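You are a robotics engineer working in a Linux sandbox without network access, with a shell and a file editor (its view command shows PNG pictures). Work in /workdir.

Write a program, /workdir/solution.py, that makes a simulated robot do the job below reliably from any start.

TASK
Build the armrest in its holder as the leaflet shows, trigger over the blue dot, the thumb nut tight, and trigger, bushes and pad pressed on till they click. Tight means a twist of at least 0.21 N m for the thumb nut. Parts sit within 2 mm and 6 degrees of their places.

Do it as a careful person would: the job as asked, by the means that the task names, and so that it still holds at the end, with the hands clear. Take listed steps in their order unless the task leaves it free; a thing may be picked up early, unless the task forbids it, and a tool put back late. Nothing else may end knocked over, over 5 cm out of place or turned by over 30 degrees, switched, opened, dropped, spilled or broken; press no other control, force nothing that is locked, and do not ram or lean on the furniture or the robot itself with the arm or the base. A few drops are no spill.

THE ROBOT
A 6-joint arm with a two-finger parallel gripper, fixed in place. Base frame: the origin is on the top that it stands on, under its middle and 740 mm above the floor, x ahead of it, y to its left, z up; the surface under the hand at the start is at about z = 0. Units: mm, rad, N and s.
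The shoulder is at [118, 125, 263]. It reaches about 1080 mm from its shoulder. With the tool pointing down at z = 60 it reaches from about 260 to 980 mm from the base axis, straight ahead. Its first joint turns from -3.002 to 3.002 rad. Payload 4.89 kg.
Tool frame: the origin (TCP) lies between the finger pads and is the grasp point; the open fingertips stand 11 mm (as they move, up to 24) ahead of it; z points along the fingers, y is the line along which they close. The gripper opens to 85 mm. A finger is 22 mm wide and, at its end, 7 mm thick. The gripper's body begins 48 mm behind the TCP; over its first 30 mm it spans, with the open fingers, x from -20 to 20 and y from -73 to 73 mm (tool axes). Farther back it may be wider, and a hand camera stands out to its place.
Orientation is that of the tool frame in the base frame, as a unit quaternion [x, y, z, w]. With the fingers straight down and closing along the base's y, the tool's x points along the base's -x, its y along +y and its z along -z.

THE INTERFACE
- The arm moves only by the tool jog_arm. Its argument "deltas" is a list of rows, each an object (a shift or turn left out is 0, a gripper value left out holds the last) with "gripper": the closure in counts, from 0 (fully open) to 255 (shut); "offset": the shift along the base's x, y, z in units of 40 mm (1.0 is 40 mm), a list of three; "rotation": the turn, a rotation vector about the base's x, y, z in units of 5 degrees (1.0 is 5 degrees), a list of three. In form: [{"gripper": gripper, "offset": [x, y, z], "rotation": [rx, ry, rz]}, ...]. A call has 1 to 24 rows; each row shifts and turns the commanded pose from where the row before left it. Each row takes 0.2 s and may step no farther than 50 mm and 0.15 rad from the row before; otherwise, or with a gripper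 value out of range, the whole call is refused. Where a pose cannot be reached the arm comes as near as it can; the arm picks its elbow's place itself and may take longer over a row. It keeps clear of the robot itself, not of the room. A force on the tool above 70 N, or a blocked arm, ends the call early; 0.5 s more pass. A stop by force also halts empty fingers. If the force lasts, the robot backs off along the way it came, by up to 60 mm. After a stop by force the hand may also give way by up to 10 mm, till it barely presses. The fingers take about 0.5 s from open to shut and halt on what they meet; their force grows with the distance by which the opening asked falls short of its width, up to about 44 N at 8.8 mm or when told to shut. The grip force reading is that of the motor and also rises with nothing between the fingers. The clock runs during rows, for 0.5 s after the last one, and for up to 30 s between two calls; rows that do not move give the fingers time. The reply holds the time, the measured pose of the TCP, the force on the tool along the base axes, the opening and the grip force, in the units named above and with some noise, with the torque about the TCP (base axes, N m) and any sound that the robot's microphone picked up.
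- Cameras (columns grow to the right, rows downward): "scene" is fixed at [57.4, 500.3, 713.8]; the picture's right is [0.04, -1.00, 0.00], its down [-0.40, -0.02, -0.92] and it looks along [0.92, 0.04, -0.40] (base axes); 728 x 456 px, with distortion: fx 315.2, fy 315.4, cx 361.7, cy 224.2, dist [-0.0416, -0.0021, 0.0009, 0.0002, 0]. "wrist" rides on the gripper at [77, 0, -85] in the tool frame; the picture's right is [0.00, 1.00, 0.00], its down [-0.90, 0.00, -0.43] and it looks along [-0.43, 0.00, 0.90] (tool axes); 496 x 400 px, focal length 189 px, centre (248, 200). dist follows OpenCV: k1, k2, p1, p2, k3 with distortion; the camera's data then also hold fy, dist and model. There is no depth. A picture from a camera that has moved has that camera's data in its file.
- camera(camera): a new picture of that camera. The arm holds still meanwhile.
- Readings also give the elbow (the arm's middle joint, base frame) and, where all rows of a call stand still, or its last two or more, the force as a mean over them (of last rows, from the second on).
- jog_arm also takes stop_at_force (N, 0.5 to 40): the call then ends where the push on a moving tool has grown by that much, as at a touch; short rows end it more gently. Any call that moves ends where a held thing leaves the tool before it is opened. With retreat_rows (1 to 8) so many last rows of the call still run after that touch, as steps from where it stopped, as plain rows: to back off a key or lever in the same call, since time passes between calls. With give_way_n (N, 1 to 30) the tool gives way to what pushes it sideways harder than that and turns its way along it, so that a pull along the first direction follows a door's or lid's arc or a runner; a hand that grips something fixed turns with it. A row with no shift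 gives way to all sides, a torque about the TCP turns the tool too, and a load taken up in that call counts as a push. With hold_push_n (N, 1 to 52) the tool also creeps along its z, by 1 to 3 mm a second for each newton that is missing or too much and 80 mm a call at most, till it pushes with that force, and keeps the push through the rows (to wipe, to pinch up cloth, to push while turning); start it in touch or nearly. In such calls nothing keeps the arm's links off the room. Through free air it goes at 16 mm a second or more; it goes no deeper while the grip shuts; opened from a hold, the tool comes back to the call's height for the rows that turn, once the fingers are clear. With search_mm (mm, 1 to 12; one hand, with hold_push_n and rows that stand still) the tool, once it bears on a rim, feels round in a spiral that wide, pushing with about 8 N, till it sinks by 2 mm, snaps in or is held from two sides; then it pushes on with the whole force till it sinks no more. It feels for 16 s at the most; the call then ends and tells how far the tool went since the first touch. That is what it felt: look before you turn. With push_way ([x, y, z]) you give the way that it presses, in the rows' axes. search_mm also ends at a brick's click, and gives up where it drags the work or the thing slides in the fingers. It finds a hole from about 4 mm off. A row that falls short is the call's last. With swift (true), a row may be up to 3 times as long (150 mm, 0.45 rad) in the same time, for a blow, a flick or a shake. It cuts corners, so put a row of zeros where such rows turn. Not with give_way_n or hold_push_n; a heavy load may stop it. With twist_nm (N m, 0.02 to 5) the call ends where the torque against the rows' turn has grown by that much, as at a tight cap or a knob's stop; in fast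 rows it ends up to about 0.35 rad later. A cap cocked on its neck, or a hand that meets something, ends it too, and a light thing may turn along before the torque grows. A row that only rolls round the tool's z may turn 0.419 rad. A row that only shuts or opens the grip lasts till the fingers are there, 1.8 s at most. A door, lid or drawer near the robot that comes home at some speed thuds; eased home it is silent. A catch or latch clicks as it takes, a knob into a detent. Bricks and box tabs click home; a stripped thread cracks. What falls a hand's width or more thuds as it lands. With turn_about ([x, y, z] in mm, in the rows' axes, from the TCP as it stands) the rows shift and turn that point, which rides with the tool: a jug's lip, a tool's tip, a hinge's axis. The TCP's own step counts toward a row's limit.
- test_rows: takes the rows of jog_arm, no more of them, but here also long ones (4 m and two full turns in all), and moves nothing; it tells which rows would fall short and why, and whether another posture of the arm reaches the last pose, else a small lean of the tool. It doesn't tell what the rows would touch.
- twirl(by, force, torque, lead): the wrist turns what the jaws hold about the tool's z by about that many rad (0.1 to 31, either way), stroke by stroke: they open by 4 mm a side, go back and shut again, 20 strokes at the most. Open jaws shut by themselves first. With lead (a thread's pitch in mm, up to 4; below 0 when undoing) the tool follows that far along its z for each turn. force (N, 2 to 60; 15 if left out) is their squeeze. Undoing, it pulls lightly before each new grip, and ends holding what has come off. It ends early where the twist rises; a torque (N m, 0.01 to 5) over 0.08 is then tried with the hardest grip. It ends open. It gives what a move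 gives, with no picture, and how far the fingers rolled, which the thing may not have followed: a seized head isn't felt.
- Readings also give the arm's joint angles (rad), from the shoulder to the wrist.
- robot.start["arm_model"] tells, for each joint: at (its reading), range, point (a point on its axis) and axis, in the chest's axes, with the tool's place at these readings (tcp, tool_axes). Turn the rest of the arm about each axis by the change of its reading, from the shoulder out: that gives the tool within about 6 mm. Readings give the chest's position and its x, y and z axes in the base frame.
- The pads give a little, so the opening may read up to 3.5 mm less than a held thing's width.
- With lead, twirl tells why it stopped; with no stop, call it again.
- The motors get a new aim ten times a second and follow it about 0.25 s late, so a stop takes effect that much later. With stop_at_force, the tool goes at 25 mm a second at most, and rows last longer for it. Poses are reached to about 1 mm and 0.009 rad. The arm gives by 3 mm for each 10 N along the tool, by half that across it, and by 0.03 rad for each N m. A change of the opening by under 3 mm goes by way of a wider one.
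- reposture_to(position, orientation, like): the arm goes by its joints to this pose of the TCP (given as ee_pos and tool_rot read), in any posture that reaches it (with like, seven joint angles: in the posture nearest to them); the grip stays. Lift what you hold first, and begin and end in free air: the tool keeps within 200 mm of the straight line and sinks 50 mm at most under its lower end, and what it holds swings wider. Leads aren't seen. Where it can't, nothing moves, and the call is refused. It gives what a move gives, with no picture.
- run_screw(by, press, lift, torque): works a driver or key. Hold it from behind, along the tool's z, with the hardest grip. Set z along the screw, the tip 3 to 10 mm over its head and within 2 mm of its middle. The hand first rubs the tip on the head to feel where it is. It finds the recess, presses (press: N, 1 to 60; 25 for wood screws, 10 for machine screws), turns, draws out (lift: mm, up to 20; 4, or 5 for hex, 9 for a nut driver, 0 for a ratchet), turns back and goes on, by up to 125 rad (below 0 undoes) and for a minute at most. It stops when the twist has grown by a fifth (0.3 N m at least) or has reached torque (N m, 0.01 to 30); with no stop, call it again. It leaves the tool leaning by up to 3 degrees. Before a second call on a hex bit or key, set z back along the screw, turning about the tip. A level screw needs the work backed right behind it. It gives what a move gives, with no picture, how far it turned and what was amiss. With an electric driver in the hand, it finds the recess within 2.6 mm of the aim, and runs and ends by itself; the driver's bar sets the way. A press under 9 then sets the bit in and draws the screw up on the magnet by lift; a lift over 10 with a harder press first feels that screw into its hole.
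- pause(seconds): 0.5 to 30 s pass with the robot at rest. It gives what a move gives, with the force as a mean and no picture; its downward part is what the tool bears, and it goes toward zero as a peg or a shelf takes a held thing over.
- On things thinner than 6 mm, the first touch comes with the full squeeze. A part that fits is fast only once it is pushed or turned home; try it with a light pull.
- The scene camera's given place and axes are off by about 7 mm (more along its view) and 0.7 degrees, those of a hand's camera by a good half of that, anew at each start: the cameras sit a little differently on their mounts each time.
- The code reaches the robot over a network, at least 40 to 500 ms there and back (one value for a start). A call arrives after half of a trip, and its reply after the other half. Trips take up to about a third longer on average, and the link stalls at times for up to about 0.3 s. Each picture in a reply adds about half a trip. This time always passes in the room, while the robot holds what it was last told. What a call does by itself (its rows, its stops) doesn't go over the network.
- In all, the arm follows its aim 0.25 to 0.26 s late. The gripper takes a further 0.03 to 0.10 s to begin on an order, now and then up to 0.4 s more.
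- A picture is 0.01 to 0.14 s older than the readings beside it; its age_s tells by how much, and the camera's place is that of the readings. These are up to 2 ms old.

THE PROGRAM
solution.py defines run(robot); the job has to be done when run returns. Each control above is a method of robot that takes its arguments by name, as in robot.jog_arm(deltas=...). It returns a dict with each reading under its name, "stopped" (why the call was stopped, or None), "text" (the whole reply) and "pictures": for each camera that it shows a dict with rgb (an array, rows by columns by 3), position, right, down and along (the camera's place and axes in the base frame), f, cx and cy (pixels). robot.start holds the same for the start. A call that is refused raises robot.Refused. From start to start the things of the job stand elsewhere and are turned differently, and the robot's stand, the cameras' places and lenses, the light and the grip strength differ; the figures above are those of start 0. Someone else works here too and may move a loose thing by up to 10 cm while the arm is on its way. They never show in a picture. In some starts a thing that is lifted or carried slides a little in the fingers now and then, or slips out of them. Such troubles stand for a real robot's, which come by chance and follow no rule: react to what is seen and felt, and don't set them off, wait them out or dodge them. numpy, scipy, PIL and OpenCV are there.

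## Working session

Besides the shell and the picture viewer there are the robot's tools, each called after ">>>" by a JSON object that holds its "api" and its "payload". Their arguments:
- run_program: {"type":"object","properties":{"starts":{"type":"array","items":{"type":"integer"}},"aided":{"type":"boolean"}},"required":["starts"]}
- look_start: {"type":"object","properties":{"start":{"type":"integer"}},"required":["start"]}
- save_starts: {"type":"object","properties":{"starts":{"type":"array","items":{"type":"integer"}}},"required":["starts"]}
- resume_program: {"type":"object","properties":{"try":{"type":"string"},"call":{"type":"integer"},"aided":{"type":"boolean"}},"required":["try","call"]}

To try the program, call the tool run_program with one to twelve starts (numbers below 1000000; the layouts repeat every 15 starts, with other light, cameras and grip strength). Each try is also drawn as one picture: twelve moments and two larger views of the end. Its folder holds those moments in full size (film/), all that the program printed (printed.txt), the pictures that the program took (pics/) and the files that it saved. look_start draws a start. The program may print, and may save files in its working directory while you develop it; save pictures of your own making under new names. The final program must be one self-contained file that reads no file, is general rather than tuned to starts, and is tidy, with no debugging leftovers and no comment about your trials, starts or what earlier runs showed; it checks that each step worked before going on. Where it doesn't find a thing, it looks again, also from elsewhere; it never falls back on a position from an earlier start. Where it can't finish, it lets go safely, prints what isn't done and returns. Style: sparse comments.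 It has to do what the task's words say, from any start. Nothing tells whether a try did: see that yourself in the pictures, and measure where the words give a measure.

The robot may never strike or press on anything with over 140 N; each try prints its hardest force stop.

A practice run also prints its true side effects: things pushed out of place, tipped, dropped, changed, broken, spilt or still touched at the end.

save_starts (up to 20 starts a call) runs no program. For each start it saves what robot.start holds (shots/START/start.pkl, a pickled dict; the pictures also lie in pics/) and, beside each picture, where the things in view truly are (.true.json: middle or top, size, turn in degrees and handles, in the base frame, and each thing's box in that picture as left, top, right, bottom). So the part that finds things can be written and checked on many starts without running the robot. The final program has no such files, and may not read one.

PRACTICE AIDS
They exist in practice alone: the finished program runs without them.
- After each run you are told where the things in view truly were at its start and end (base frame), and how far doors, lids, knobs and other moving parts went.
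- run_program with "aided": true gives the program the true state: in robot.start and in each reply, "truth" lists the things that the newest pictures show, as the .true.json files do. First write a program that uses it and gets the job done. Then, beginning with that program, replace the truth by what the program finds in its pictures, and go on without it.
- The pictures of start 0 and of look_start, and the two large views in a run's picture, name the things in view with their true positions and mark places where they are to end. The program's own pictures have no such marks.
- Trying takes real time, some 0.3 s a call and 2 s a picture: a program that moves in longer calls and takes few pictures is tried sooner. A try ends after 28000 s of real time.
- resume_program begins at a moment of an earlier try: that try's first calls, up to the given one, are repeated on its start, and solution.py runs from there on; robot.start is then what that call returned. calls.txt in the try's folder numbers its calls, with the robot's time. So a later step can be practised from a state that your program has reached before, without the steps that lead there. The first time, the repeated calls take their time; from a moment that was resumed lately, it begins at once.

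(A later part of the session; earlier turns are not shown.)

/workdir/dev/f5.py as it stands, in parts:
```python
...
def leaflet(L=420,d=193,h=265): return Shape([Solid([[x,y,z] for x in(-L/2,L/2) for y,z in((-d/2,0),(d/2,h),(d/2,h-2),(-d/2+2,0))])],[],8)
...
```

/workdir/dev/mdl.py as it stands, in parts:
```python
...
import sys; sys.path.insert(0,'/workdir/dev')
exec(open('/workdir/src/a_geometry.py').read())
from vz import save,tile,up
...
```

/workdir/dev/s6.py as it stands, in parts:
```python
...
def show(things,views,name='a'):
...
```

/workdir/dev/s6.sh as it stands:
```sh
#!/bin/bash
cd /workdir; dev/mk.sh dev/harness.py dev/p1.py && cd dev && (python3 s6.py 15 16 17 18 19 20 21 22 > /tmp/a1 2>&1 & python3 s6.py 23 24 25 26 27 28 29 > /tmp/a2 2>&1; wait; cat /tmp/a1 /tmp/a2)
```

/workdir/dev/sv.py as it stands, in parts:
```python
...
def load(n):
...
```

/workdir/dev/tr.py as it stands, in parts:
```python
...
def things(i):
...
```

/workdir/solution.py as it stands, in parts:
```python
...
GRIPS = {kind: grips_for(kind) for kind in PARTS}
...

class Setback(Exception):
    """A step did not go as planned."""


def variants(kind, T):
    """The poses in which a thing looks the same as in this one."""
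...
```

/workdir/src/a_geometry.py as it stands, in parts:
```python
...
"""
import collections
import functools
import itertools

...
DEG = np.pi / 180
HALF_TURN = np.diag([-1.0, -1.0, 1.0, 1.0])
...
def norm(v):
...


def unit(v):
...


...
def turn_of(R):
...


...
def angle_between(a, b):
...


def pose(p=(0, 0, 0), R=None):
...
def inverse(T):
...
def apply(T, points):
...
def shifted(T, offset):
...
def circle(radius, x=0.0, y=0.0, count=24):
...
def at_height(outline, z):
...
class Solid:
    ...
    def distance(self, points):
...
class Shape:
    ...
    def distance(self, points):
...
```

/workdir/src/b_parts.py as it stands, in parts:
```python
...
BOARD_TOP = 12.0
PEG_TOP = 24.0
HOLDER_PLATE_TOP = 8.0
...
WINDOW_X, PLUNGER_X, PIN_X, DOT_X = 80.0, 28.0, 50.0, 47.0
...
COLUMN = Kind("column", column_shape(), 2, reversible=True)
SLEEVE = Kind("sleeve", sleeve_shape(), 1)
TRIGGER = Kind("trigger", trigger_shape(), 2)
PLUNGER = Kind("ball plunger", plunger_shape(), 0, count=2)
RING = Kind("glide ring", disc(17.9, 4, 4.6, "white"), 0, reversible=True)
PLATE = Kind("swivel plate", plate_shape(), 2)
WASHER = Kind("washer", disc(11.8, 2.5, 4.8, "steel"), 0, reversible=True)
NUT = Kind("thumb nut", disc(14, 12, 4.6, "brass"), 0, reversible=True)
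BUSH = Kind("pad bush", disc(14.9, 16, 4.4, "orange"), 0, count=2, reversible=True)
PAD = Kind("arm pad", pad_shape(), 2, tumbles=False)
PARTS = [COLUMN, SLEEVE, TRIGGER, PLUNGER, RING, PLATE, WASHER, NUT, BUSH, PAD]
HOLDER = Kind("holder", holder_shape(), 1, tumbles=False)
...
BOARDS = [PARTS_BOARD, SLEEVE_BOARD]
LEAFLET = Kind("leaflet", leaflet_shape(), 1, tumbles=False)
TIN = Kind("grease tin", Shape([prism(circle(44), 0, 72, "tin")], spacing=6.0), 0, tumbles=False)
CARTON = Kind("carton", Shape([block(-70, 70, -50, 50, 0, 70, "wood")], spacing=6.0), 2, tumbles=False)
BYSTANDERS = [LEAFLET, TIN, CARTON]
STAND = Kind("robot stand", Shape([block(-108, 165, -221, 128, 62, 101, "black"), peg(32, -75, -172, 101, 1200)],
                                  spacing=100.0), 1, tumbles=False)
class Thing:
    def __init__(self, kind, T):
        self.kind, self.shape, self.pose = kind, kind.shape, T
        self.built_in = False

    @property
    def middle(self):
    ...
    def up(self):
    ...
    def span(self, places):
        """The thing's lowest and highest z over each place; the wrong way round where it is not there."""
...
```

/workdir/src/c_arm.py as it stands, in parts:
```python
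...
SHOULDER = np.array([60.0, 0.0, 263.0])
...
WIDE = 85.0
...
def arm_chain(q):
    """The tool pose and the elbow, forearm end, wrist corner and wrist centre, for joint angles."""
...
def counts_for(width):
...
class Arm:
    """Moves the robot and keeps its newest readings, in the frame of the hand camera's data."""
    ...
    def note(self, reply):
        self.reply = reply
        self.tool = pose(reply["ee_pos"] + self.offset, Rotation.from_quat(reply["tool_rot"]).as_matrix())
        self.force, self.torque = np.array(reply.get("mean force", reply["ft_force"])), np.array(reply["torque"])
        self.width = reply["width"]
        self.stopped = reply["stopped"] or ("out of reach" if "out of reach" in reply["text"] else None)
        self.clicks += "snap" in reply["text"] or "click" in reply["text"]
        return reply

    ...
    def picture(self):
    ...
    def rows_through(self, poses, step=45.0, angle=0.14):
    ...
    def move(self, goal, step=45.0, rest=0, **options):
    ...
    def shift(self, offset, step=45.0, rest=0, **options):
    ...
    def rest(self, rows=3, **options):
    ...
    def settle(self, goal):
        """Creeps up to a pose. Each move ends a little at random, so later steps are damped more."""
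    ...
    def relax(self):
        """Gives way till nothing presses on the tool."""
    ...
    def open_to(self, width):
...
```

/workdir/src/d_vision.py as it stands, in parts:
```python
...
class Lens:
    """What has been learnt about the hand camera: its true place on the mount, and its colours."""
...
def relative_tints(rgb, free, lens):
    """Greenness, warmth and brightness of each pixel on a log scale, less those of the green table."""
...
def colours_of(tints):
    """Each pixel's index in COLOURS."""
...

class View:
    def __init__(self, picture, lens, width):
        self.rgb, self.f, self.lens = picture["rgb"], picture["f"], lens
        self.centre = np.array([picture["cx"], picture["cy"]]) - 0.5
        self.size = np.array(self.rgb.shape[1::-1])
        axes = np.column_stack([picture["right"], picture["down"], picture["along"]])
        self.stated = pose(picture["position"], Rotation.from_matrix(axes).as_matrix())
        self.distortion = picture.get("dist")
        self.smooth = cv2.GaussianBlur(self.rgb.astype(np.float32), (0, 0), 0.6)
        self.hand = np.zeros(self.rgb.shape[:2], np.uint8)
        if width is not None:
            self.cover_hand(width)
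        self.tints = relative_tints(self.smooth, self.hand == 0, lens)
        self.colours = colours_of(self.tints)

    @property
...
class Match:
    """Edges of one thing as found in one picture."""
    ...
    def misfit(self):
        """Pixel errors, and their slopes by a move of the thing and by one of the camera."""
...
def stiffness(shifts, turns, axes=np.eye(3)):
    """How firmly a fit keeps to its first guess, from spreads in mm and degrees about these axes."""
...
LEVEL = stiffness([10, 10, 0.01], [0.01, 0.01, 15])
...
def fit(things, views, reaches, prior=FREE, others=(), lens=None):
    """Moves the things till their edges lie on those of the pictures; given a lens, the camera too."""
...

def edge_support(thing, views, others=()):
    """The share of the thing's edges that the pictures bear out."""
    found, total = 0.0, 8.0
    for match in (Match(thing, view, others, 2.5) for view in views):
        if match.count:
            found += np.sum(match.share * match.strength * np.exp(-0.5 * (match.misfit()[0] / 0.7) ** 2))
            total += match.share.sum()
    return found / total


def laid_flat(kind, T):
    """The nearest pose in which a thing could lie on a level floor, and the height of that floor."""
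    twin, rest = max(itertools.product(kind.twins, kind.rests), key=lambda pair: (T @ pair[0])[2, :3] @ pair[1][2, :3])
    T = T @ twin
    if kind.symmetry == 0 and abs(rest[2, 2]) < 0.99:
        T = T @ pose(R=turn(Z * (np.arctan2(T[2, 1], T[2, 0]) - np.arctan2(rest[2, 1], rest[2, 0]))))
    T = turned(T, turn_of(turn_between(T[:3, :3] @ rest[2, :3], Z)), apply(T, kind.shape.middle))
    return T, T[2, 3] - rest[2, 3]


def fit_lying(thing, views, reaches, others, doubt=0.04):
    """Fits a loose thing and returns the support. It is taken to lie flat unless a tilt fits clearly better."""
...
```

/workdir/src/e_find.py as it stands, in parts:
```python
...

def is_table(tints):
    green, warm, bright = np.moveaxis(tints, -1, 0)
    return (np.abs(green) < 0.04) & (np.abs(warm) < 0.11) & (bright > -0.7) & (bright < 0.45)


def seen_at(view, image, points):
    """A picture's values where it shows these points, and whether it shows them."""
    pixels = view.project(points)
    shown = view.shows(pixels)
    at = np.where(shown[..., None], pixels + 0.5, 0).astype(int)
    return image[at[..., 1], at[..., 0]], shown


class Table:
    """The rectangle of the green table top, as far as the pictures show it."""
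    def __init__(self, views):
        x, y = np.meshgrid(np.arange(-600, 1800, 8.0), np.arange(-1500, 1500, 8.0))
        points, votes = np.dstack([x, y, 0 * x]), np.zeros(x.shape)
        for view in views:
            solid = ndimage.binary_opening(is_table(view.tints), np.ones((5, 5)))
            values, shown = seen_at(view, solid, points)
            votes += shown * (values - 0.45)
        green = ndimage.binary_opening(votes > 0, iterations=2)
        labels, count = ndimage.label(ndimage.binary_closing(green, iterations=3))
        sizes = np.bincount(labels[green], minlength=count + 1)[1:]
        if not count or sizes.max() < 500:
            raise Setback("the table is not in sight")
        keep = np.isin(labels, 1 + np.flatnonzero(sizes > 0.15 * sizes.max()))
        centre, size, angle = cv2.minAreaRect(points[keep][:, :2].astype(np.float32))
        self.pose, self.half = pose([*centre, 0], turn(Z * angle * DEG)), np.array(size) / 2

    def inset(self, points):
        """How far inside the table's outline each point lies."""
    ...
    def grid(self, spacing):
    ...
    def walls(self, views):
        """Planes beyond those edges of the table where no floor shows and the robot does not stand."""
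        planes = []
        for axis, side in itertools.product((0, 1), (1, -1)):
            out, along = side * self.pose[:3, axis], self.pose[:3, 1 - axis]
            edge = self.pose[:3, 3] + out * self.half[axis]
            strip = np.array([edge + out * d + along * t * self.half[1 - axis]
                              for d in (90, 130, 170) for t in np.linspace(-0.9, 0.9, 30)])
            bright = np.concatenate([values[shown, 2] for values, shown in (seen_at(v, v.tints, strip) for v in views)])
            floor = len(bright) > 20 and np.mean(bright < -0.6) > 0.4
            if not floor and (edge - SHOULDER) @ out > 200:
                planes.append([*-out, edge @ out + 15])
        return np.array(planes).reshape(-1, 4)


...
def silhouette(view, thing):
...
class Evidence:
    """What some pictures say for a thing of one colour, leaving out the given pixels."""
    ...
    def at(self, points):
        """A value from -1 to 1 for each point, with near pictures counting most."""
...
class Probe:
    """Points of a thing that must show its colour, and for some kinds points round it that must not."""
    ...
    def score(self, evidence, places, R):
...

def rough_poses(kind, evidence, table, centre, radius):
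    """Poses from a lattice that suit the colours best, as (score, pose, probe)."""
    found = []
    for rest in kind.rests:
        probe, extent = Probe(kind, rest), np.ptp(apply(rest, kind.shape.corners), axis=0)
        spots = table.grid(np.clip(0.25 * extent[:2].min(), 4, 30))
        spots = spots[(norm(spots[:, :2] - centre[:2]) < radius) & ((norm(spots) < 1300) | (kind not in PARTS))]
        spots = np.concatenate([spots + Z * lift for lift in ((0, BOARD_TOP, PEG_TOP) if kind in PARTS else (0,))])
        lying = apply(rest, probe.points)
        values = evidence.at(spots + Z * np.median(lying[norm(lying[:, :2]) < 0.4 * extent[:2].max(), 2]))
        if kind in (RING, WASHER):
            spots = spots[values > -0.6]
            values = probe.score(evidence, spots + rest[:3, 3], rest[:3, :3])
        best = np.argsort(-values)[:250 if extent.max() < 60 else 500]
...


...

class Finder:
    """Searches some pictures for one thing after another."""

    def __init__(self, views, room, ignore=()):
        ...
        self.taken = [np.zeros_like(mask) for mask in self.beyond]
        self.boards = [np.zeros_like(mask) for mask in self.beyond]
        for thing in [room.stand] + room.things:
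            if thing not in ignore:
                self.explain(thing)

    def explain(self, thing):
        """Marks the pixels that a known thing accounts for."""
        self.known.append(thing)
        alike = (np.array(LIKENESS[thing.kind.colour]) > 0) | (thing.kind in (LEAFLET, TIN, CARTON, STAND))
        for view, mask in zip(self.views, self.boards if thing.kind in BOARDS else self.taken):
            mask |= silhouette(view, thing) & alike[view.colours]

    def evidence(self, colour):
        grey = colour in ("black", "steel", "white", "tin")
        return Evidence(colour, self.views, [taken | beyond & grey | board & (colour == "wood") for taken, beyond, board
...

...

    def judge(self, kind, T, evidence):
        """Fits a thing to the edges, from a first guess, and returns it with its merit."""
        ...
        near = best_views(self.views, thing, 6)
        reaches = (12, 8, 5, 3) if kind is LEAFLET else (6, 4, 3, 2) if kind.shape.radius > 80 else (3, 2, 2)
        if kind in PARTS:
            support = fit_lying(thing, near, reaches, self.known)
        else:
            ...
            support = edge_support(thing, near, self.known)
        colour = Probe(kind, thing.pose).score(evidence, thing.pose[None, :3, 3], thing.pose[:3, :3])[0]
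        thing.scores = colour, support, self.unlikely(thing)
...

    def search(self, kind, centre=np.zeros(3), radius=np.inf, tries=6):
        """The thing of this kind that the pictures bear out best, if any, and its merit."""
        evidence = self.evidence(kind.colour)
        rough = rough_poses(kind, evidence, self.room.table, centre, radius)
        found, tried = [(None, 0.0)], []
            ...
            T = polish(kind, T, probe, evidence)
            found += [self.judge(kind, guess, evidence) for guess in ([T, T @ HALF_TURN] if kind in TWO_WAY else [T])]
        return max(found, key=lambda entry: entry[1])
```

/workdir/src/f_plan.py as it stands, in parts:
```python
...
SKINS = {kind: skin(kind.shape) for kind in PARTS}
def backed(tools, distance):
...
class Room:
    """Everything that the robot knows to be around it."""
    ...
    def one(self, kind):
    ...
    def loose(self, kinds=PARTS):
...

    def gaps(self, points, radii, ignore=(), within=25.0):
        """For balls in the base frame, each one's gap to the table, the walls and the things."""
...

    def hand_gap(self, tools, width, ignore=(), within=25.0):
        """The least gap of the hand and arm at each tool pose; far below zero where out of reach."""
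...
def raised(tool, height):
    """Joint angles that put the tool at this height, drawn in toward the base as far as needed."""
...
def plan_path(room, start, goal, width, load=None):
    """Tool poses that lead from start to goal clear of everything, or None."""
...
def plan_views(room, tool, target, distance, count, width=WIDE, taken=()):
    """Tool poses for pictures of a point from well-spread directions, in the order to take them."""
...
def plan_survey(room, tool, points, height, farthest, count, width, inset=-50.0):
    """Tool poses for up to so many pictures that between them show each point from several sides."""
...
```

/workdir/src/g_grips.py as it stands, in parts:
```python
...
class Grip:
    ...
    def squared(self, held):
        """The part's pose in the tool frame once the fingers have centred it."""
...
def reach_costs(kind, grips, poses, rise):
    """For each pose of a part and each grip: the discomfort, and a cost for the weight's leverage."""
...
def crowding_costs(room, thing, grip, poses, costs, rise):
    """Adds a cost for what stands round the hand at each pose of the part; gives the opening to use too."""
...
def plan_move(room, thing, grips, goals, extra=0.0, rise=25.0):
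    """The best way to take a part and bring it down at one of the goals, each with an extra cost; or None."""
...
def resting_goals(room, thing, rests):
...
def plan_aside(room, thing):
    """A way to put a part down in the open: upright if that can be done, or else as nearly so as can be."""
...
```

```bash
cd /workdir && python3 - <<'E'
s=open('src/d_vision.py').read()
s=s.replace('''        self.tints = relative_tints(self.smooth, self.hand == 0, lens)
        self.colours = colours_of(self.tints)
''','''        tints = relative_tints(self.smooth, self.hand == 0, lens)
        self.colours, self.green, self.dim = colours_of(tints), is_table(tints), tints[..., 2] < -0.6
''')
s=s.replace('''class View:''','''def is_table(tints):
    green, warm, bright = np.moveaxis(tints, -1, 0)
    return (np.abs(green) < 0.04) & (np.abs(warm) < 0.11) & (bright > -0.7) & (bright < 0.45)


class View:''')
a=s.index('def edge_support'); b=s.index('def laid_flat')
s=s[:a]+'''def edge_tally(thing, views, others):
    """How many of the thing's edge points the pictures bear out, and how many they should show."""
    found = total = 0.0
    for match in (Match(thing, view, others, 2.5) for view in views):
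        if match.count:
            found += np.sum(match.share * match.strength * np.exp(-0.5 * (match.misfit()[0] / 0.7) ** 2))
            total += match.share.sum()
    return found, total


def edge_support(thing, views, others):
    found, total = edge_tally(thing, views, others)
    return found / (total + 8)


'''+s[b:]
s=s.replace('''    twin, rest = max(itertools.product(kind.twins, kind.rests), key=lambda pair: (T @ pair[0])[2, :3] @ pair[1][2, :3])
''','''    twin, rest = max(itertools.product(kind.twins, kind.rests),
                     key=lambda pair: round((T @ pair[0])[2, :3] @ pair[1][2, :3], 6))
''')
open('src/d_vision.py','w').write(s)

s=open('src/e_find.py').read()
a=s.index('def is_table'); b=s.index('def seen_at')
s=s[:a]+'''class Setback(Exception):
    """A step did not go as planned."""


'''+s[b:]
s=s.replace("is_table(view.tints)","view.green")
s=s.replace('''            bright = np.concatenate([values[shown, 2] for values, shown in (seen_at(v, v.tints, strip) for v in views)])
            floor = len(bright) > 20 and np.mean(bright < -0.6) > 0.4
''','''            dim = np.concatenate([values[shown] for values, shown in (seen_at(v, v.dim, strip) for v in views)])
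            floor = len(dim) > 20 and dim.mean() > 0.4
''')
s=s.replace('''def rough_poses(kind, evidence, table, centre, radius):
    """Poses from a lattice that suit the colours best, as (score, pose, probe)."""
    found = []
''','''def floors(room, kind, spots):
    """The spots at each height at which a thing of this kind might lie."""
    if kind not in PARTS:
        return spots
    tops = np.max([0 * spots[:, 2]] + [thing.span(spots)[1] for thing in room.things if thing.built_in], 0)
    on_armrest = (spots + tops[:, None] * Z)[tops > 0]
    return np.concatenate([spots + Z * lift for lift in (0, BOARD_TOP, PEG_TOP)] + [on_armrest])


def rough_poses(kind, evidence, room, centre, radius):
    """Poses from a lattice that suit the colours best, as (score, pose, probe)."""
    found, table = [], room.table
''')
s=s.replace('''        spots = spots[(norm(spots[:, :2] - centre[:2]) < radius) & ((norm(spots) < 1300) | (kind not in PARTS))]
        spots = np.concatenate([spots + Z * lift for lift in ((0, BOARD_TOP, PEG_TOP) if kind in PARTS else (0,))])
''','''        near = (norm(spots[:, :2] - centre[:2]) < radius) & ((norm(spots) < 1300) | (kind not in PARTS))
        spots = floors(room, kind, spots[near])
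''')
s=s.replace("rough_poses(kind, evidence, self.room.table, centre, radius)","rough_poses(kind, evidence, self.room, centre, radius)")
s=s.replace('''        reaches = (12, 8, 5, 3) if kind is LEAFLET else (6, 4, 3, 2) if kind.shape.radius > 80 else (3, 2, 2)
''','''        reaches = reaches_for(thing, near)
''')
s=s.replace('''class Finder:''','''def reaches_for(thing, views):
    """How far to look for edges in each round of a fit, in pixels."""
    scale = np.mean([view.f / norm(view.eye - thing.middle) for view in views] or [0])
    first = np.clip(scale * (40 if thing.kind is LEAFLET else 10 if thing.shape.radius > 80 else 4), 3, 12)
    return tuple(np.round(2 * np.geomspace(first, 2, 3 + (first > 5))) / 2)


class Finder:''')
s=s.replace("(thing.kind in (LEAFLET, TIN, CARTON, STAND))","(thing.kind in BYSTANDERS + [STAND])")
s=s.replace('''    def evidence(self, colour):
        grey''','''        self.evidence.cache_clear()

    def gather(self, colour):
        grey''').replace('''            mask |= silhouette(view, thing) & alike[view.colours]

        self.evidence.cache_clear()''','''            mask |= silhouette(view, thing) & alike[view.colours]
        self.evidence.cache_clear()''')
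s=s.replace('''        self.boards = [np.zeros_like(mask) for mask in self.beyond]
''','''        self.boards = [np.zeros_like(mask) for mask in self.beyond]
        self.evidence = functools.lru_cache(1)(self.gather)
''')
s=s.replace('''    def judge(self, kind, T, evidence):''','''    def judge(self, kind, T):''').replace("Probe(kind, thing.pose).score(evidence,","Probe(kind, thing.pose).score(self.evidence(kind.colour),").replace("self.judge(kind, guess, evidence)","self.judge(kind, guess)")
open('src/e_find.py','w').write(s)

s=open('src/c_arm.py').read()
s=s.replace('''        self.clicks += "snap" in reply["text"] or "click" in reply["text"]
''','''        heard = reply["text"].partition("heard:")[2].partition("\\n")[0]
        self.clicks += heard.count("snap") + heard.count("click")
''')
open('src/c_arm.py','w').write(s)

open('src/h_worker.py','w').write('''

# ---------------------------------------------------------------- looking and handling

TALLEST_PART = 135.0
LIKELY, SURE = 0.45, 0.72
SURVEY_ORDER = [CARTON, TIN, PAD, SLEEVE, HOLDER, PLATE, COLUMN, RING, BUSH, BUSH, NUT, TRIGGER, PLUNGER, PLUNGER, WASHER]


class Worker:
    def __init__(self, robot):
        self.robot, self.arm = robot, Arm(robot)
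        self.room, self.lens = Room(), Lens()
        self.load = self.plan = None
        self.lost_at = {}

    def go(self, goal):
        path = plan_path(self.room, self.arm.tool, goal, self.arm.width, self.load)
        if path is None:
            raise Setback("there is no clear way for the arm")
        if not self.arm.run(self.arm.rows_through(path)):
            self.check_grip()
            raise Setback("the arm was stopped on its way: " + self.arm.stopped)
        self.check_grip()

    def rise(self, height):
        q = raised(self.arm.tool, height)
        if self.arm.place[2] < height and q is not None:
            self.go(arm_chain(q)[0])

    def look(self):
        return View(self.arm.picture(), self.lens, self.arm.width)

    def look_from(self, tools):
        views = []
        for tool in tools:
            try:
                self.go(tool)
            except Setback:
                if self.arm.stopped:
                    self.arm.relax()
                continue
            views.append(self.look())
            self.watch(views[-1:], BYSTANDERS)
        return views

    def look_around(self, target, distance, count):
        if self.arm.counts:
            self.open_wide()
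        views = []
        for _ in range(2):
            rays = [unit(view.eye - target) for view in views]
            views += self.look_from(plan_views(self.room, self.arm.tool, target, distance, count - len(views),
                                               self.arm.width, rays))
            if len(views) == count:
                break
            distance += 60
        if len(views) < 2:
            raise Setback("there is no room to look")
        return views

    def open_wide(self):
        for back in (0, 20, 45):
            tool = backed(self.arm.tool, back)
            if self.room.hand_gap(tool[None], WIDE)[0] > 6:
                self.arm.counts = 0
                self.arm.move(tool, step=20)
                return

    def tour(self, points, height, farthest, count, inset=-50.0):
        room = self.room
        return self.look_from(plan_survey(room, self.arm.tool, points, height, farthest, count, self.arm.width, inset))

    def overview(self):
        """Finds the table and the walls from high up."""
        arm, room, first = self.arm, self.room, self.robot.start["pictures"]
        views = [View(first["wrist"], self.lens, arm.width), View(first["scene"], Lens(), None)]
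        room.table, room.unknown_below = Table(views), 270.0
        spots = room.table.grid(40.0)
        awkward = np.abs(norm(spots - SHOULDER * X) - 560) + 2 * np.maximum(0, 280 - room.table.inset(spots))
        arm.shift(Z * max(0, 330 - arm.place[2]))
        arm.shift(spots[awkward.argmin()] + 400 * Z - arm.place)
        views.append(self.look())
        room.table = Table(views)
        room.walls = room.table.walls(views)
        high = views[2:] + self.tour(room.table.grid(50.0), 580, 1300, 4, inset=110.0)
        room.table = Table(high if len(high) > 2 else views)
        room.walls = room.table.walls(high if len(high) > 2 else views)
        return high

    def clutter(self, views):
        """The places on the table that no picture shows to be bare."""
        room = self.room
        spots = room.table.grid(20.0)
        spots = spots[(room.table.inset(spots) > 70) & (norm(spots) < 1200)]
        seen = [seen_at(view, ndimage.binary_erosion(view.green, np.ones((7, 7))), spots) for view in views]
        spots = spots[~np.any([green & shown for green, shown in seen], 0)]
        for thing in room.things + [room.stand]:
            spots = spots[thing.distance(spots + Z * (70 if thing is room.stand else 1)) > 15]
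        return spots

    def survey(self):
        """Finds all that stands on the table, and learns how the hand camera really sits."""
        room, doubtful = self.room, []

        def enter(finder, kind):
            thing, merit = finder.search(kind)
            if merit > LIKELY:
                room.things.append(thing)
                finder.explain(thing)
                doubtful.extend([thing] * (merit < SURE and kind in PARTS))

        views = self.overview()
        enter(Finder(views, room), LEAFLET)
        room.unknown_below = TALLEST_PART
        low = self.tour(self.clutter(views), 265, 560, 11)
        views += low
        for kind in BOARDS:
            enter(Finder(views, room), kind)
            fit(room.loose(BOARDS), views, (10, 6, 4, 3, 2, 2), LEVEL, room.things, self.lens)
        self.watch(low, BYSTANDERS)
        finder = Finder(views, room)
        for kind in SURVEY_ORDER:
            enter(finder, kind)
        holder = room.one(HOLDER) or self.seek(HOLDER)
        room.unknown_below = 0.0
        close = self.look_around(holder.middle, 190, 4)
        fit([holder] + room.loose(BOARDS), views + close, (5, 3, 2, 2), LEVEL, room.things, self.lens)
        self.watch(close, PARTS)
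        for thing in doubtful:
            if not self.recognise(thing, self.look_at(thing)):
                room.things.remove(thing)
        return close

    def watch(self, views, kinds, skip=None):
        """Keeps the places of loose things up to date with what new pictures show of them."""
        room = self.room
        for thing in room.loose(kinds):
            near = [view for view in views if norm(view.eye - thing.middle) < min(650, 25 * thing.shape.radius)]
            found, total = edge_tally(thing, near, room.things)
            if thing is skip or total < 25 or found > 0.55 * total:
                continue
            first = thing.pose
            if len(near) > 1 and thing.kind in PARTS:
                fit_lying(thing, near, reaches_for(thing, near), room.things)
            else:
                fit([thing], near, (8, 5, 3, 2), LEVEL, room.things)
            if edge_support(thing, near, room.things) > max(0.4, found / total + 0.05):
                continue
            thing.pose = first
            if found < 0.2 * total:
                moved, merit = Finder(near, room, [thing]).search(thing.kind, thing.middle, 130, 3)
                if merit > SURE + 0.1:
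                    thing.pose = moved.pose

    def look_at(self, thing, count=2):
        return self.look_around(thing.middle, 115 + 0.6 * thing.shape.radius, count)

    def recognise(self, thing, views):
        """Fits a thing to close pictures, however it lies there, and tells whether it is in them."""
        finder, kind = Finder(views, self.room, [thing]), thing.kind
        found = [finder.judge(kind, thing.pose), finder.search(kind, thing.middle, 15 + 0.3 * kind.shape.radius, 4)]
        if max(merit for _, merit in found) < SURE + 0.1:
            found.append(finder.search(kind, thing.middle, 140))
        best, merit = max(found, key=lambda entry: entry[1])
        if merit > SURE:
            thing.pose = best.pose
        return merit > SURE

    def study(self, thing):
        """Takes close pictures of a loose part to learn its exact pose, and returns them."""
        for _ in range(3):
            last = thing.middle
            views = self.look_at(thing)
            self.watch(views, PARTS, thing)
            if not self.recognise(thing, views):
                self.lose(thing, last)
                break
            if norm(thing.middle - last) < 30:
                return views
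        raise Setback(f"the {thing.kind.name} is not where it was")

    def lose(self, thing, place):
        self.room.things.remove(thing)
        self.lost_at[thing.kind] = place * [1, 1, 0]

    def seek(self, kind):
        """Looks for a thing where it was last, then round there, then all over the table."""
        room, place = self.room, self.lost_at.pop(kind, None)
        floor = min(TALLEST_PART, 25 + 2 * kind.shape.radius)
        spots = room.table.grid(40.0)
        rounds = [(spots[norm(spots) < 1200], 14)]
        if place is not None:
            rounds = [(None, 3), (spots[norm(spots - place) < 300], 6)] + rounds
        for points, count in rounds:
            self.rise(floor + 90)
            room.unknown_below = floor
            try:
                views = self.look_around(place, floor + 190, count) if points is None else self.tour(points, 265, 560, count)
            finally:
                room.unknown_below = 0.0
            finder = Finder(views, room)
            for _ in range(3):
                thing, merit = finder.search(kind)
                if merit < LIKELY:
                    break
                room.things.append(thing)
                if self.recognise(thing, self.look_at(thing)):
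                    return thing
                room.things.remove(thing)
                finder.explain(thing)
        raise Setback(f"the {kind.name} is not to be found")

    def take(self, thing, plan, views):
        """Grips a part, after a last look at it, and lifts it."""
        arm, room, grip = self.arm, self.room, plan.grip
        thing.pose = plan.start
        self.go(backed(thing.pose @ grip.pose, 35))
        arm.open_to(plan.opening)
        view = self.look()
        found, total = edge_tally(thing, [view], room.things)
        if total > 25 and found < 0.15 * total:
            raise Setback(f"the {thing.kind.name} has moved")
        fit([thing], views + [view], (2.5, 2), stiffness([2, 2, 0.1], [0.1, 0.1, 2]), room.things)
        tool = thing.pose @ grip.pose
        arm.move(backed(tool, 30), rest=1)
        arm.move(backed(tool, 2), step=5, stop_at_force=6)
        if norm(arm.place - tool[:3, 3]) > 4.5:
            arm.move(backed(tool, 35), step=12)
            raise Setback(f"the fingers met something on the way to the {thing.kind.name}")
        arm.settle(tool)
        held = grip.squared(inverse(arm.tool) @ thing.pose)
        arm.open_to(0)
        arm.rest(2)
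        if not -4.5 < arm.width - grip.width < 2.5:
            arm.open_to(plan.opening)
            arm.move(backed(tool, 35), step=12)
            raise Setback(f"the fingers missed the {thing.kind.name}")
        self.load, self.plan = (thing, held), plan
        arm.shift(25 * Z, step=8, stop_at_force=20)
        self.check_grip()

    def check_grip(self):
        if self.load:
            thing, held = self.load
            thing.pose = self.arm.tool @ held
            if "left the tool" in (self.arm.stopped or "") or self.arm.width < 0.5 * self.plan.grip.width:
                self.load = None
                self.lose(thing, thing.middle)
                raise Setback(f"the {thing.kind.name} slipped out of the fingers")

    def check_load(self):
        """Sees how the part now sits between the fingers; it may have slid down or swung."""
        self.check_grip()
        (thing, held), view = self.load, self.look()
        closing = view.tool[:3, 1]
        across = unit(np.cross(closing, Z))
        axes = np.column_stack([across, closing, np.cross(across, closing)])
        thing.pose = view.tool @ held
        fit([thing], [view], (8, 5, 3, 2), stiffness([0.3, 0.1, 5], [0.2, 1, 0.3], axes), self.room.things)
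        self.load = thing, inverse(view.tool) @ thing.pose
        return view

    def carry(self, goal):
        self.go(goal @ inverse(self.load[1]))

    def let_go(self):
        arm, (thing, held) = self.arm, self.load
        arm.relax()
        thing.pose, self.load = arm.tool @ held, None
        arm.open_to(self.plan.release)
        arm.move(backed(arm.tool, 35), step=12)

    def put_down(self, goal):
        self.carry(shifted(goal, 22 * Z))
        self.check_load()
        self.arm.move(shifted(goal, 12 * Z) @ inverse(self.load[1]), rest=1)
        self.arm.shift(-15 * Z, step=3, stop_at_force=4)
        self.check_grip()
        thing = self.load[0]
        self.let_go()
        thing.moves += 1

    def set_aside(self, thing, views=None, depth=0):
        """Puts a part down in the open, after whatever keeps the fingers from it."""
        views = views or self.study(thing)
        plan = plan_aside(self.room, thing)
        if plan is None:
            return self.clear_way(thing, thing.middle, lambda room: plan_aside(room, thing), depth)
        self.take(thing, plan, views)
        self.put_down(plan.goal)

    def clear_way(self, thing, place, planner, depth=0):
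        """Sets aside the part near this place without which there would be a plan."""
        near = [other for other in self.room.loose() if other is not thing and other.distance(place[None], 200.0) < 130]
        near.sort(key=lambda other: other.distance(place[None], 200.0)[0])
        for gone in [[other] for other in near] + [near] if near and depth < 2 else []:
            if planner(self.room.changed(without=gone)):
                return self.set_aside(gone[0], depth=depth + 1)
        raise Setback(f"the hand cannot get at the {thing.kind.name}")
''')

open('src/i_job.py','w').write('''

# ---------------------------------------------------------------- the job

# Where a part goes on its base; the height over its seat at which it meets its hole or pin; the height
# from which it may be left to drop; the force that presses it home, if it clicks.
Seat = collections.namedtuple("Seat", "kind base x z entry drop press")
LEAFLET_STEPS = [
    Seat(COLUMN, HOLDER, 0, 8, 32, 0, 0),
    Seat(SLEEVE, HOLDER, 0, 57, 71, 0, 0),
    Seat(TRIGGER, SLEEVE, WINDOW_X, 53, 34, 0, 12),
    Seat(PLUNGER, SLEEVE, -PLUNGER_X, 78.3, 8.7, 5, 0),
    Seat(PLUNGER, SLEEVE, PLUNGER_X, 78.3, 8.7, 5, 0),
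    Seat(RING, SLEEVE, 0, 87, 25, 8, 0),
    Seat(PLATE, SLEEVE, 0, 91, 21, 3, 0),
    Seat(WASHER, SLEEVE, 0, 98, 14, 6, 0),
    Seat(NUT, SLEEVE, 0, 106.7, 5.3, 0, 0),
    Seat(BUSH, PLATE, -PIN_X, 7, 11, 0, 20),
    Seat(BUSH, PLATE, PIN_X, 7, 11, 0, 20),
    Seat(PAD, PLATE, 0, 12, 11, 0, 25),
]
NUT_SEATED, THREAD_LEAD, TIGHT = 100.5, 1.25, 0.3
WOBBLE = stiffness([1.5, 1.5, 0.2], [0.4, 0.4, 1.5])


class Job(Worker):
    def __init__(self, robot):
        super().__init__(robot)
        self.to_do = list(LEAFLET_STEPS)
        self.dot_seen = False

    def place_of(self, seat):
        """The pose of a part in its seat; as it will be, if its base is not built in yet."""
        base = self.room.one(seat.base)
        if seat.base is HOLDER or base and base.built_in:
            return base.pose @ pose([seat.x, 0, seat.z])
        return self.place_of(next(s for s in LEAFLET_STEPS if s.kind is seat.base)) @ pose([seat.x, 0, seat.z])

    def find_dot(self, views):
        """Turns the holder's x toward the blue dot, if the pictures show it."""
        holder = self.room.one(HOLDER)
        blue = Evidence("blue", views, [np.zeros_like(view.green) for view in views])
        spot = at_height(circle(4, DOT_X, count=8), HOLDER_PLATE_TOP)
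        ways = [holder.pose, holder.pose @ HALF_TURN]
        scores = [blue.at(apply(T, spot)).mean() for T in ways]
        covered = any(thing.distance(apply(T, spot)).min() < 10 for thing in self.room.loose([TRIGGER]) for T in ways)
        if abs(scores[0] - scores[1]) > 0.3 and not covered:
            holder.pose, self.dot_seen = ways[np.argmax(scores)], True

    def clear_site(self):
        """Sets aside the parts that the growing armrest would stand over or put out of reach."""
        room, holder = self.room, self.room.one(HOLDER)
        kinds = [seat.kind for seat in self.to_do]
        for thing in sorted(room.loose(kinds[1:]), key=lambda thing: norm(thing.middle - holder.middle)):
            earlier = self.to_do[:kinds.index(thing.kind)]
            if thing not in room.things or thing.distance(holder.middle[None], 300.0)[0] > 220 or thing.moves > 1:
                continue
            ghosts = [Thing(seat.kind, self.place_of(seat)) for seat in earlier if seat.kind in (COLUMN, SLEEVE, PLATE)]
            later = room.changed(without=room.loose([seat.kind for seat in earlier]), adding=ghosts)
            above = np.concatenate([apply(thing.pose, SKINS[thing.kind]) + Z * z for z in range(10, 170, 12)])
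            under = any(ghost.distance(above).min() < 8 for ghost in ghosts)
            then, now = None if under else plan_aside(later, thing), plan_aside(room, thing)
            if then is None or now and then.cost > now.cost + 2.5:
                self.set_aside(thing)

    def plan_build(self, room, thing, seat):
        lifts, twins = np.unique(np.linspace(0, seat.drop, 3)), seat.kind.twins
        goals = [shifted(T, lift * Z) for lift in lifts for T in self.place_of(seat) @ twins]
        grips = [grip for grip in GRIPS[seat.kind] if grip.exact]
        return plan_move(room, thing, grips, goals, np.repeat(0.25 * lifts, len(twins)), seat.entry + 12)

    def follow(self, base, views):
        """The armrest has some play in its holder: refits the base, and moves what is built with it."""
        room, before = self.room, base.pose
        if base.kind is not HOLDER:
            fit([base], views, (4, 3, 2), WOBBLE, room.things)
            if edge_support(base, views, room.things) < 0.35:
                base.pose = before
            for thing in room.things:
                if thing.built_in and thing is not base:
                    thing.pose = base.pose @ inverse(before) @ thing.pose

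    def height(self, seat):
        """How far the held part is over its seat."""
        self.check_grip()
        return self.load[0].middle[2] - apply(self.place_of(seat), seat.kind.shape.middle)[2]

    def feel_in(self, seat, target):
        """Lowers the held part to this height over its seat, feeling for the hole if it meets a rim."""
        arm, down = self.arm, [0, 0, -1]
        for push in (8, 8, 14, None):
            arm.shift(-Z * (self.height(seat) - target + (1.5 if target == 0 else 0)), step=4, stop_at_force=4)
            if self.height(seat) < target + 1.3:
                return True
            if self.height(seat) > seat.entry + 3 or push is None:
                return False
            arm.rest(2, hold_push_n=max(push, seat.press), search_mm=3, push_way=down)
            if self.height(seat) < target + 1.3:
                return True
            arm.relax()

    def insert(self, seat):
        arm, base = self.arm, self.room.one(seat.base)
        relative = inverse(self.place_of(seat)) @ self.plan.goal
        target = round((apply(relative, seat.kind.shape.middle) - seat.kind.shape.middle)[2], 1)

        def over(height):
            return shifted(self.place_of(seat) @ relative, (height - target) * Z)

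        self.carry(over(seat.entry + 12))
        for _ in range(3):
            self.follow(base, [self.check_load()])
            arm.settle(over(seat.entry + 4) @ inverse(self.load[1]))
            if self.feel_in(seat, target):
                return
            arm.relax()
            arm.shift(Z * (seat.entry + 12 - self.height(seat)), step=10)
        raise Setback(f"the {seat.kind.name} does not go into its place")

    def press_home(self, seat, clicks):
        for force in (seat.press, 1.5 * seat.press):
            if self.arm.clicks > clicks:
                break
            self.arm.rest(5, hold_push_n=force, push_way=[0, 0, -1])

    def tighten(self, seat):
        """Runs the nut down its thread till it takes the full twist."""
        arm, (thing, _) = self.arm, self.load
        arm.relax()
        self.load = None
        for _ in range(6):
            arm.note(self.robot.twirl(by=18, force=15, torque=TIGHT, lead=THREAD_LEAD))
            if arm.stopped:
                break
        reason, arm.counts = arm.stopped, counts_for(arm.width)
        thing.pose = self.place_of(seat._replace(z=NUT_SEATED))
        arm.shift(35 * Z, step=12)
        return reason

    def sits(self, thing, seat):
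        """Looks whether a part is in its seat."""
        room, kind = self.room, seat.kind
        views = self.look_around(apply(self.place_of(seat), kind.shape.middle), 125 + 0.6 * kind.shape.radius, 2)
        self.follow(room.one(seat.base), views)
        thing.pose = wanted = self.place_of(seat)
        fit([thing], views, (4, 3, 2), stiffness([3, 3, 3], [1.5, 1.5, 5]), room.things)
        support = edge_support(thing, views, room.things)
        off = thing.middle - apply(wanted, kind.shape.middle)
        turn_off = angle_between(thing.up, wanted[:3, 2]) if kind.symmetry == 0 else norm(turn_of(thing.pose[:3, :3] @ wanted[:3, :3].T))
        self.last_check = support, off, turn_off / DEG
        return support > 0.25 and norm(off[:2]) < 2.5 and abs(off[2]) < 1.8 and turn_off < 5 * DEG

    def try_step(self, seat):
        """One go at a step of the leaflet. It may only bring the part nearer; tells whether the step is done."""
        room, holder, kind = self.room, self.room.one(HOLDER), seat.kind
        for lost in list(self.lost_at):
            self.seek(lost)
        if kind is SLEEVE and not self.dot_seen:
            self.find_dot(self.look_at(holder, 4))
            if not self.dot_seen:
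                self.set_aside(min(room.loose(), key=lambda thing: norm(thing.middle - holder.middle)))
                return False
        if kind in (COLUMN, SLEEVE, PLATE):
            self.clear_site()
        thing = min(room.loose([kind]) or [self.seek(kind)], key=lambda thing: norm(thing.middle - holder.middle))
        views = self.study(thing)
        plan = self.plan_build(room, thing, seat)
        if plan is None:
            if thing.moves and thing.up[2] > 0.99:
                self.clear_way(thing, self.place_of(seat)[:3, 3], lambda room: self.plan_build(room, thing, seat))
            else:
                self.set_aside(thing, views)
            return False
        self.take(thing, plan, views)
        clicks = self.arm.clicks
        self.insert(seat)
        if seat.press:
            self.press_home(seat, clicks)
        if kind is NUT:
            self.tighten(seat)
            seat = seat._replace(z=NUT_SEATED)
        else:
            self.let_go()
        thing.built_in = self.sits(thing, seat)
        return thing.built_in

    def recover(self):
        """Frees the hand after a setback: what it holds is put down in the open, or else where it is."""
        arm, room = self.arm, self.room
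        arm.relax()
        if self.load:
            thing, held = self.load
            grip = copy.copy(self.plan.grip)
            grip.pose = inverse(held)
            try:
                goals, extra = resting_goals(room, thing, thing.kind.rests[:1])
                goals = np.array(goals)
                costs = reach_costs(thing.kind, [grip], goals, 25.0)[:, 0] + extra
                costs = crowding_costs(room, thing, grip, goals, costs, 25.0)[0]
                self.put_down(goals[costs.argmin()])
            except Setback:
                if self.load:
                    arm.shift(-Z * arm.place[2], step=5, stop_at_force=4)
                    self.let_go()

    def build(self):
        self.find_dot(self.survey())
        while self.to_do:
            self.do_step(self.to_do[0])
            self.to_do.pop(0)

    def do_step(self, seat):
        trouble = f"the {seat.kind.name} does not sit right"
        for _ in range(10):
            try:
                if self.try_step(seat):
                    return
            except Setback as setback:
                trouble = str(setback)
                self.recover()
        raise Setback(trouble)


def run(robot):
    job = Job(robot)
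    try:
        job.build()
        print("The armrest is built.")
    except Setback as setback:
        print(f"Stopped: {setback}. Not built in:", ", ".join(seat.kind.name for seat in job.to_do))
    try:
        job.rise(300)
    except Setback:
        pass
''')
s=open('src/a_geometry.py').read()
s=s.replace("import collections\n","import collections\nimport copy\n")
open('src/a_geometry.py','w').write(s)
s=open('src/b_parts.py').read()
s=s.replace("        self.built_in = False\n","        self.built_in, self.moves = False, 0\n")
open('src/b_parts.py','w').write(s)
s=open('src/f_plan.py').read()
s=s.replace('''    def gaps(self, points''','''    def changed(self, without=(), adding=()):
        room = copy.copy(self)
        room.things = [thing for thing in self.things if thing not in without] + list(adding)
        return room

    def gaps(self, points''')
open('src/f_plan.py','w').write(s)
E
cat dev/mk.sh; dev/s6.sh
```

```text
#!/bin/bash
# usage: mk.sh [extra dev files]  -> solution.py
cd /workdir; cat src/[a-y]_*.py "$@" > solution.py
15 31 [ 3.3 -0.5 -0.2] !!swivel plate d9.3 tilt150/24 yaw0 (0.60 0.53 0.00) | !!ball plunger d2.4 tilt0/76 yaw0 (0.60 0.57 0.00)
16 32 [ 2.2 -2.3 -9.4] !!arm pad d5.0 tilt0/0 yaw-0 (0.68 0.58 0.00)
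17 33 [-0.9 -1.9 -0.6] 
18 33 [ 2.3 -4.2  4.1] 
19 31 [1.2 1.7 0. ] 
20 35 [-1.9  0.6 -3.8] 
21 37 [ 1.6 -0.5 -1.6] 
22 35 [-8.3 -2.2 -3.1] !!leaflet d26.9 tilt0/0 yaw5 (0.72 0.48 0.00)
23 36 [-1.4 -1.9 -6.7] 
24 36 [ 1.2 -5.2 -2.4] 
25 32 [ 1.5 -5.1  1.8] 
26 36 [-1.9  1.2  1.4] !!pad bush d3.6 tilt0/38 yaw0 (0.68 0.50 0.03)
27 32 [-1.9 -4.6 -0.3] 
28 38 [ 2.3 -2.   3.8] !!thumb nut d2.4 tilt19/30 yaw-0 (0.71 0.59 0.00)
29 35 [-0.5  2.1 -4.5] !!arm pad d4.9 tilt0/6 yaw1 (0.66 0.56 0.00)
```

```bash
cd /workdir && ls && ls src dev && wc -l src/*.py && cat dev/mk.sh
```

```text
dev
pics
runs
shots
solution.py
src
start0
v
dev:
base0.py
d1.py
d2.py
e1.py
e2.py
e3.py
f1.pkl
f1.py
f2.pkl
f2.py
f3.pkl
f3.py
f4.py
f5.py
f6.py
f7.py
f8.py
harness.py
lg.sh
mdl.py
mk.sh
old_skills.py
p1.py
rooms
s1.py
s10.py
s11.py
s2.py
s3.py
s4.py
s5.py
s6.py
s6.sh
s7.py
s8.py
s9.py
selfrows.pkl
sh.py
sv.py
t1.py
t2.py
t3.py
tr.py
vz.py

src:
a_geometry.py
b_parts.py
c_arm.py
d_vision.py
e_find.py
f_plan.py
g_grips.py
h_worker.py
i_job.py
  193 src/a_geometry.py
  193 src/b_parts.py
  212 src/c_arm.py
  249 src/d_vision.py
  276 src/e_find.py
  235 src/f_plan.py
  172 src/g_grips.py
  300 src/h_worker.py
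  234 src/i_job.py
 2064 total
#!/bin/bash
# usage: mk.sh [extra dev files]  -> solution.py
cd /workdir; cat src/[a-y]_*.py "$@" > solution.py
```

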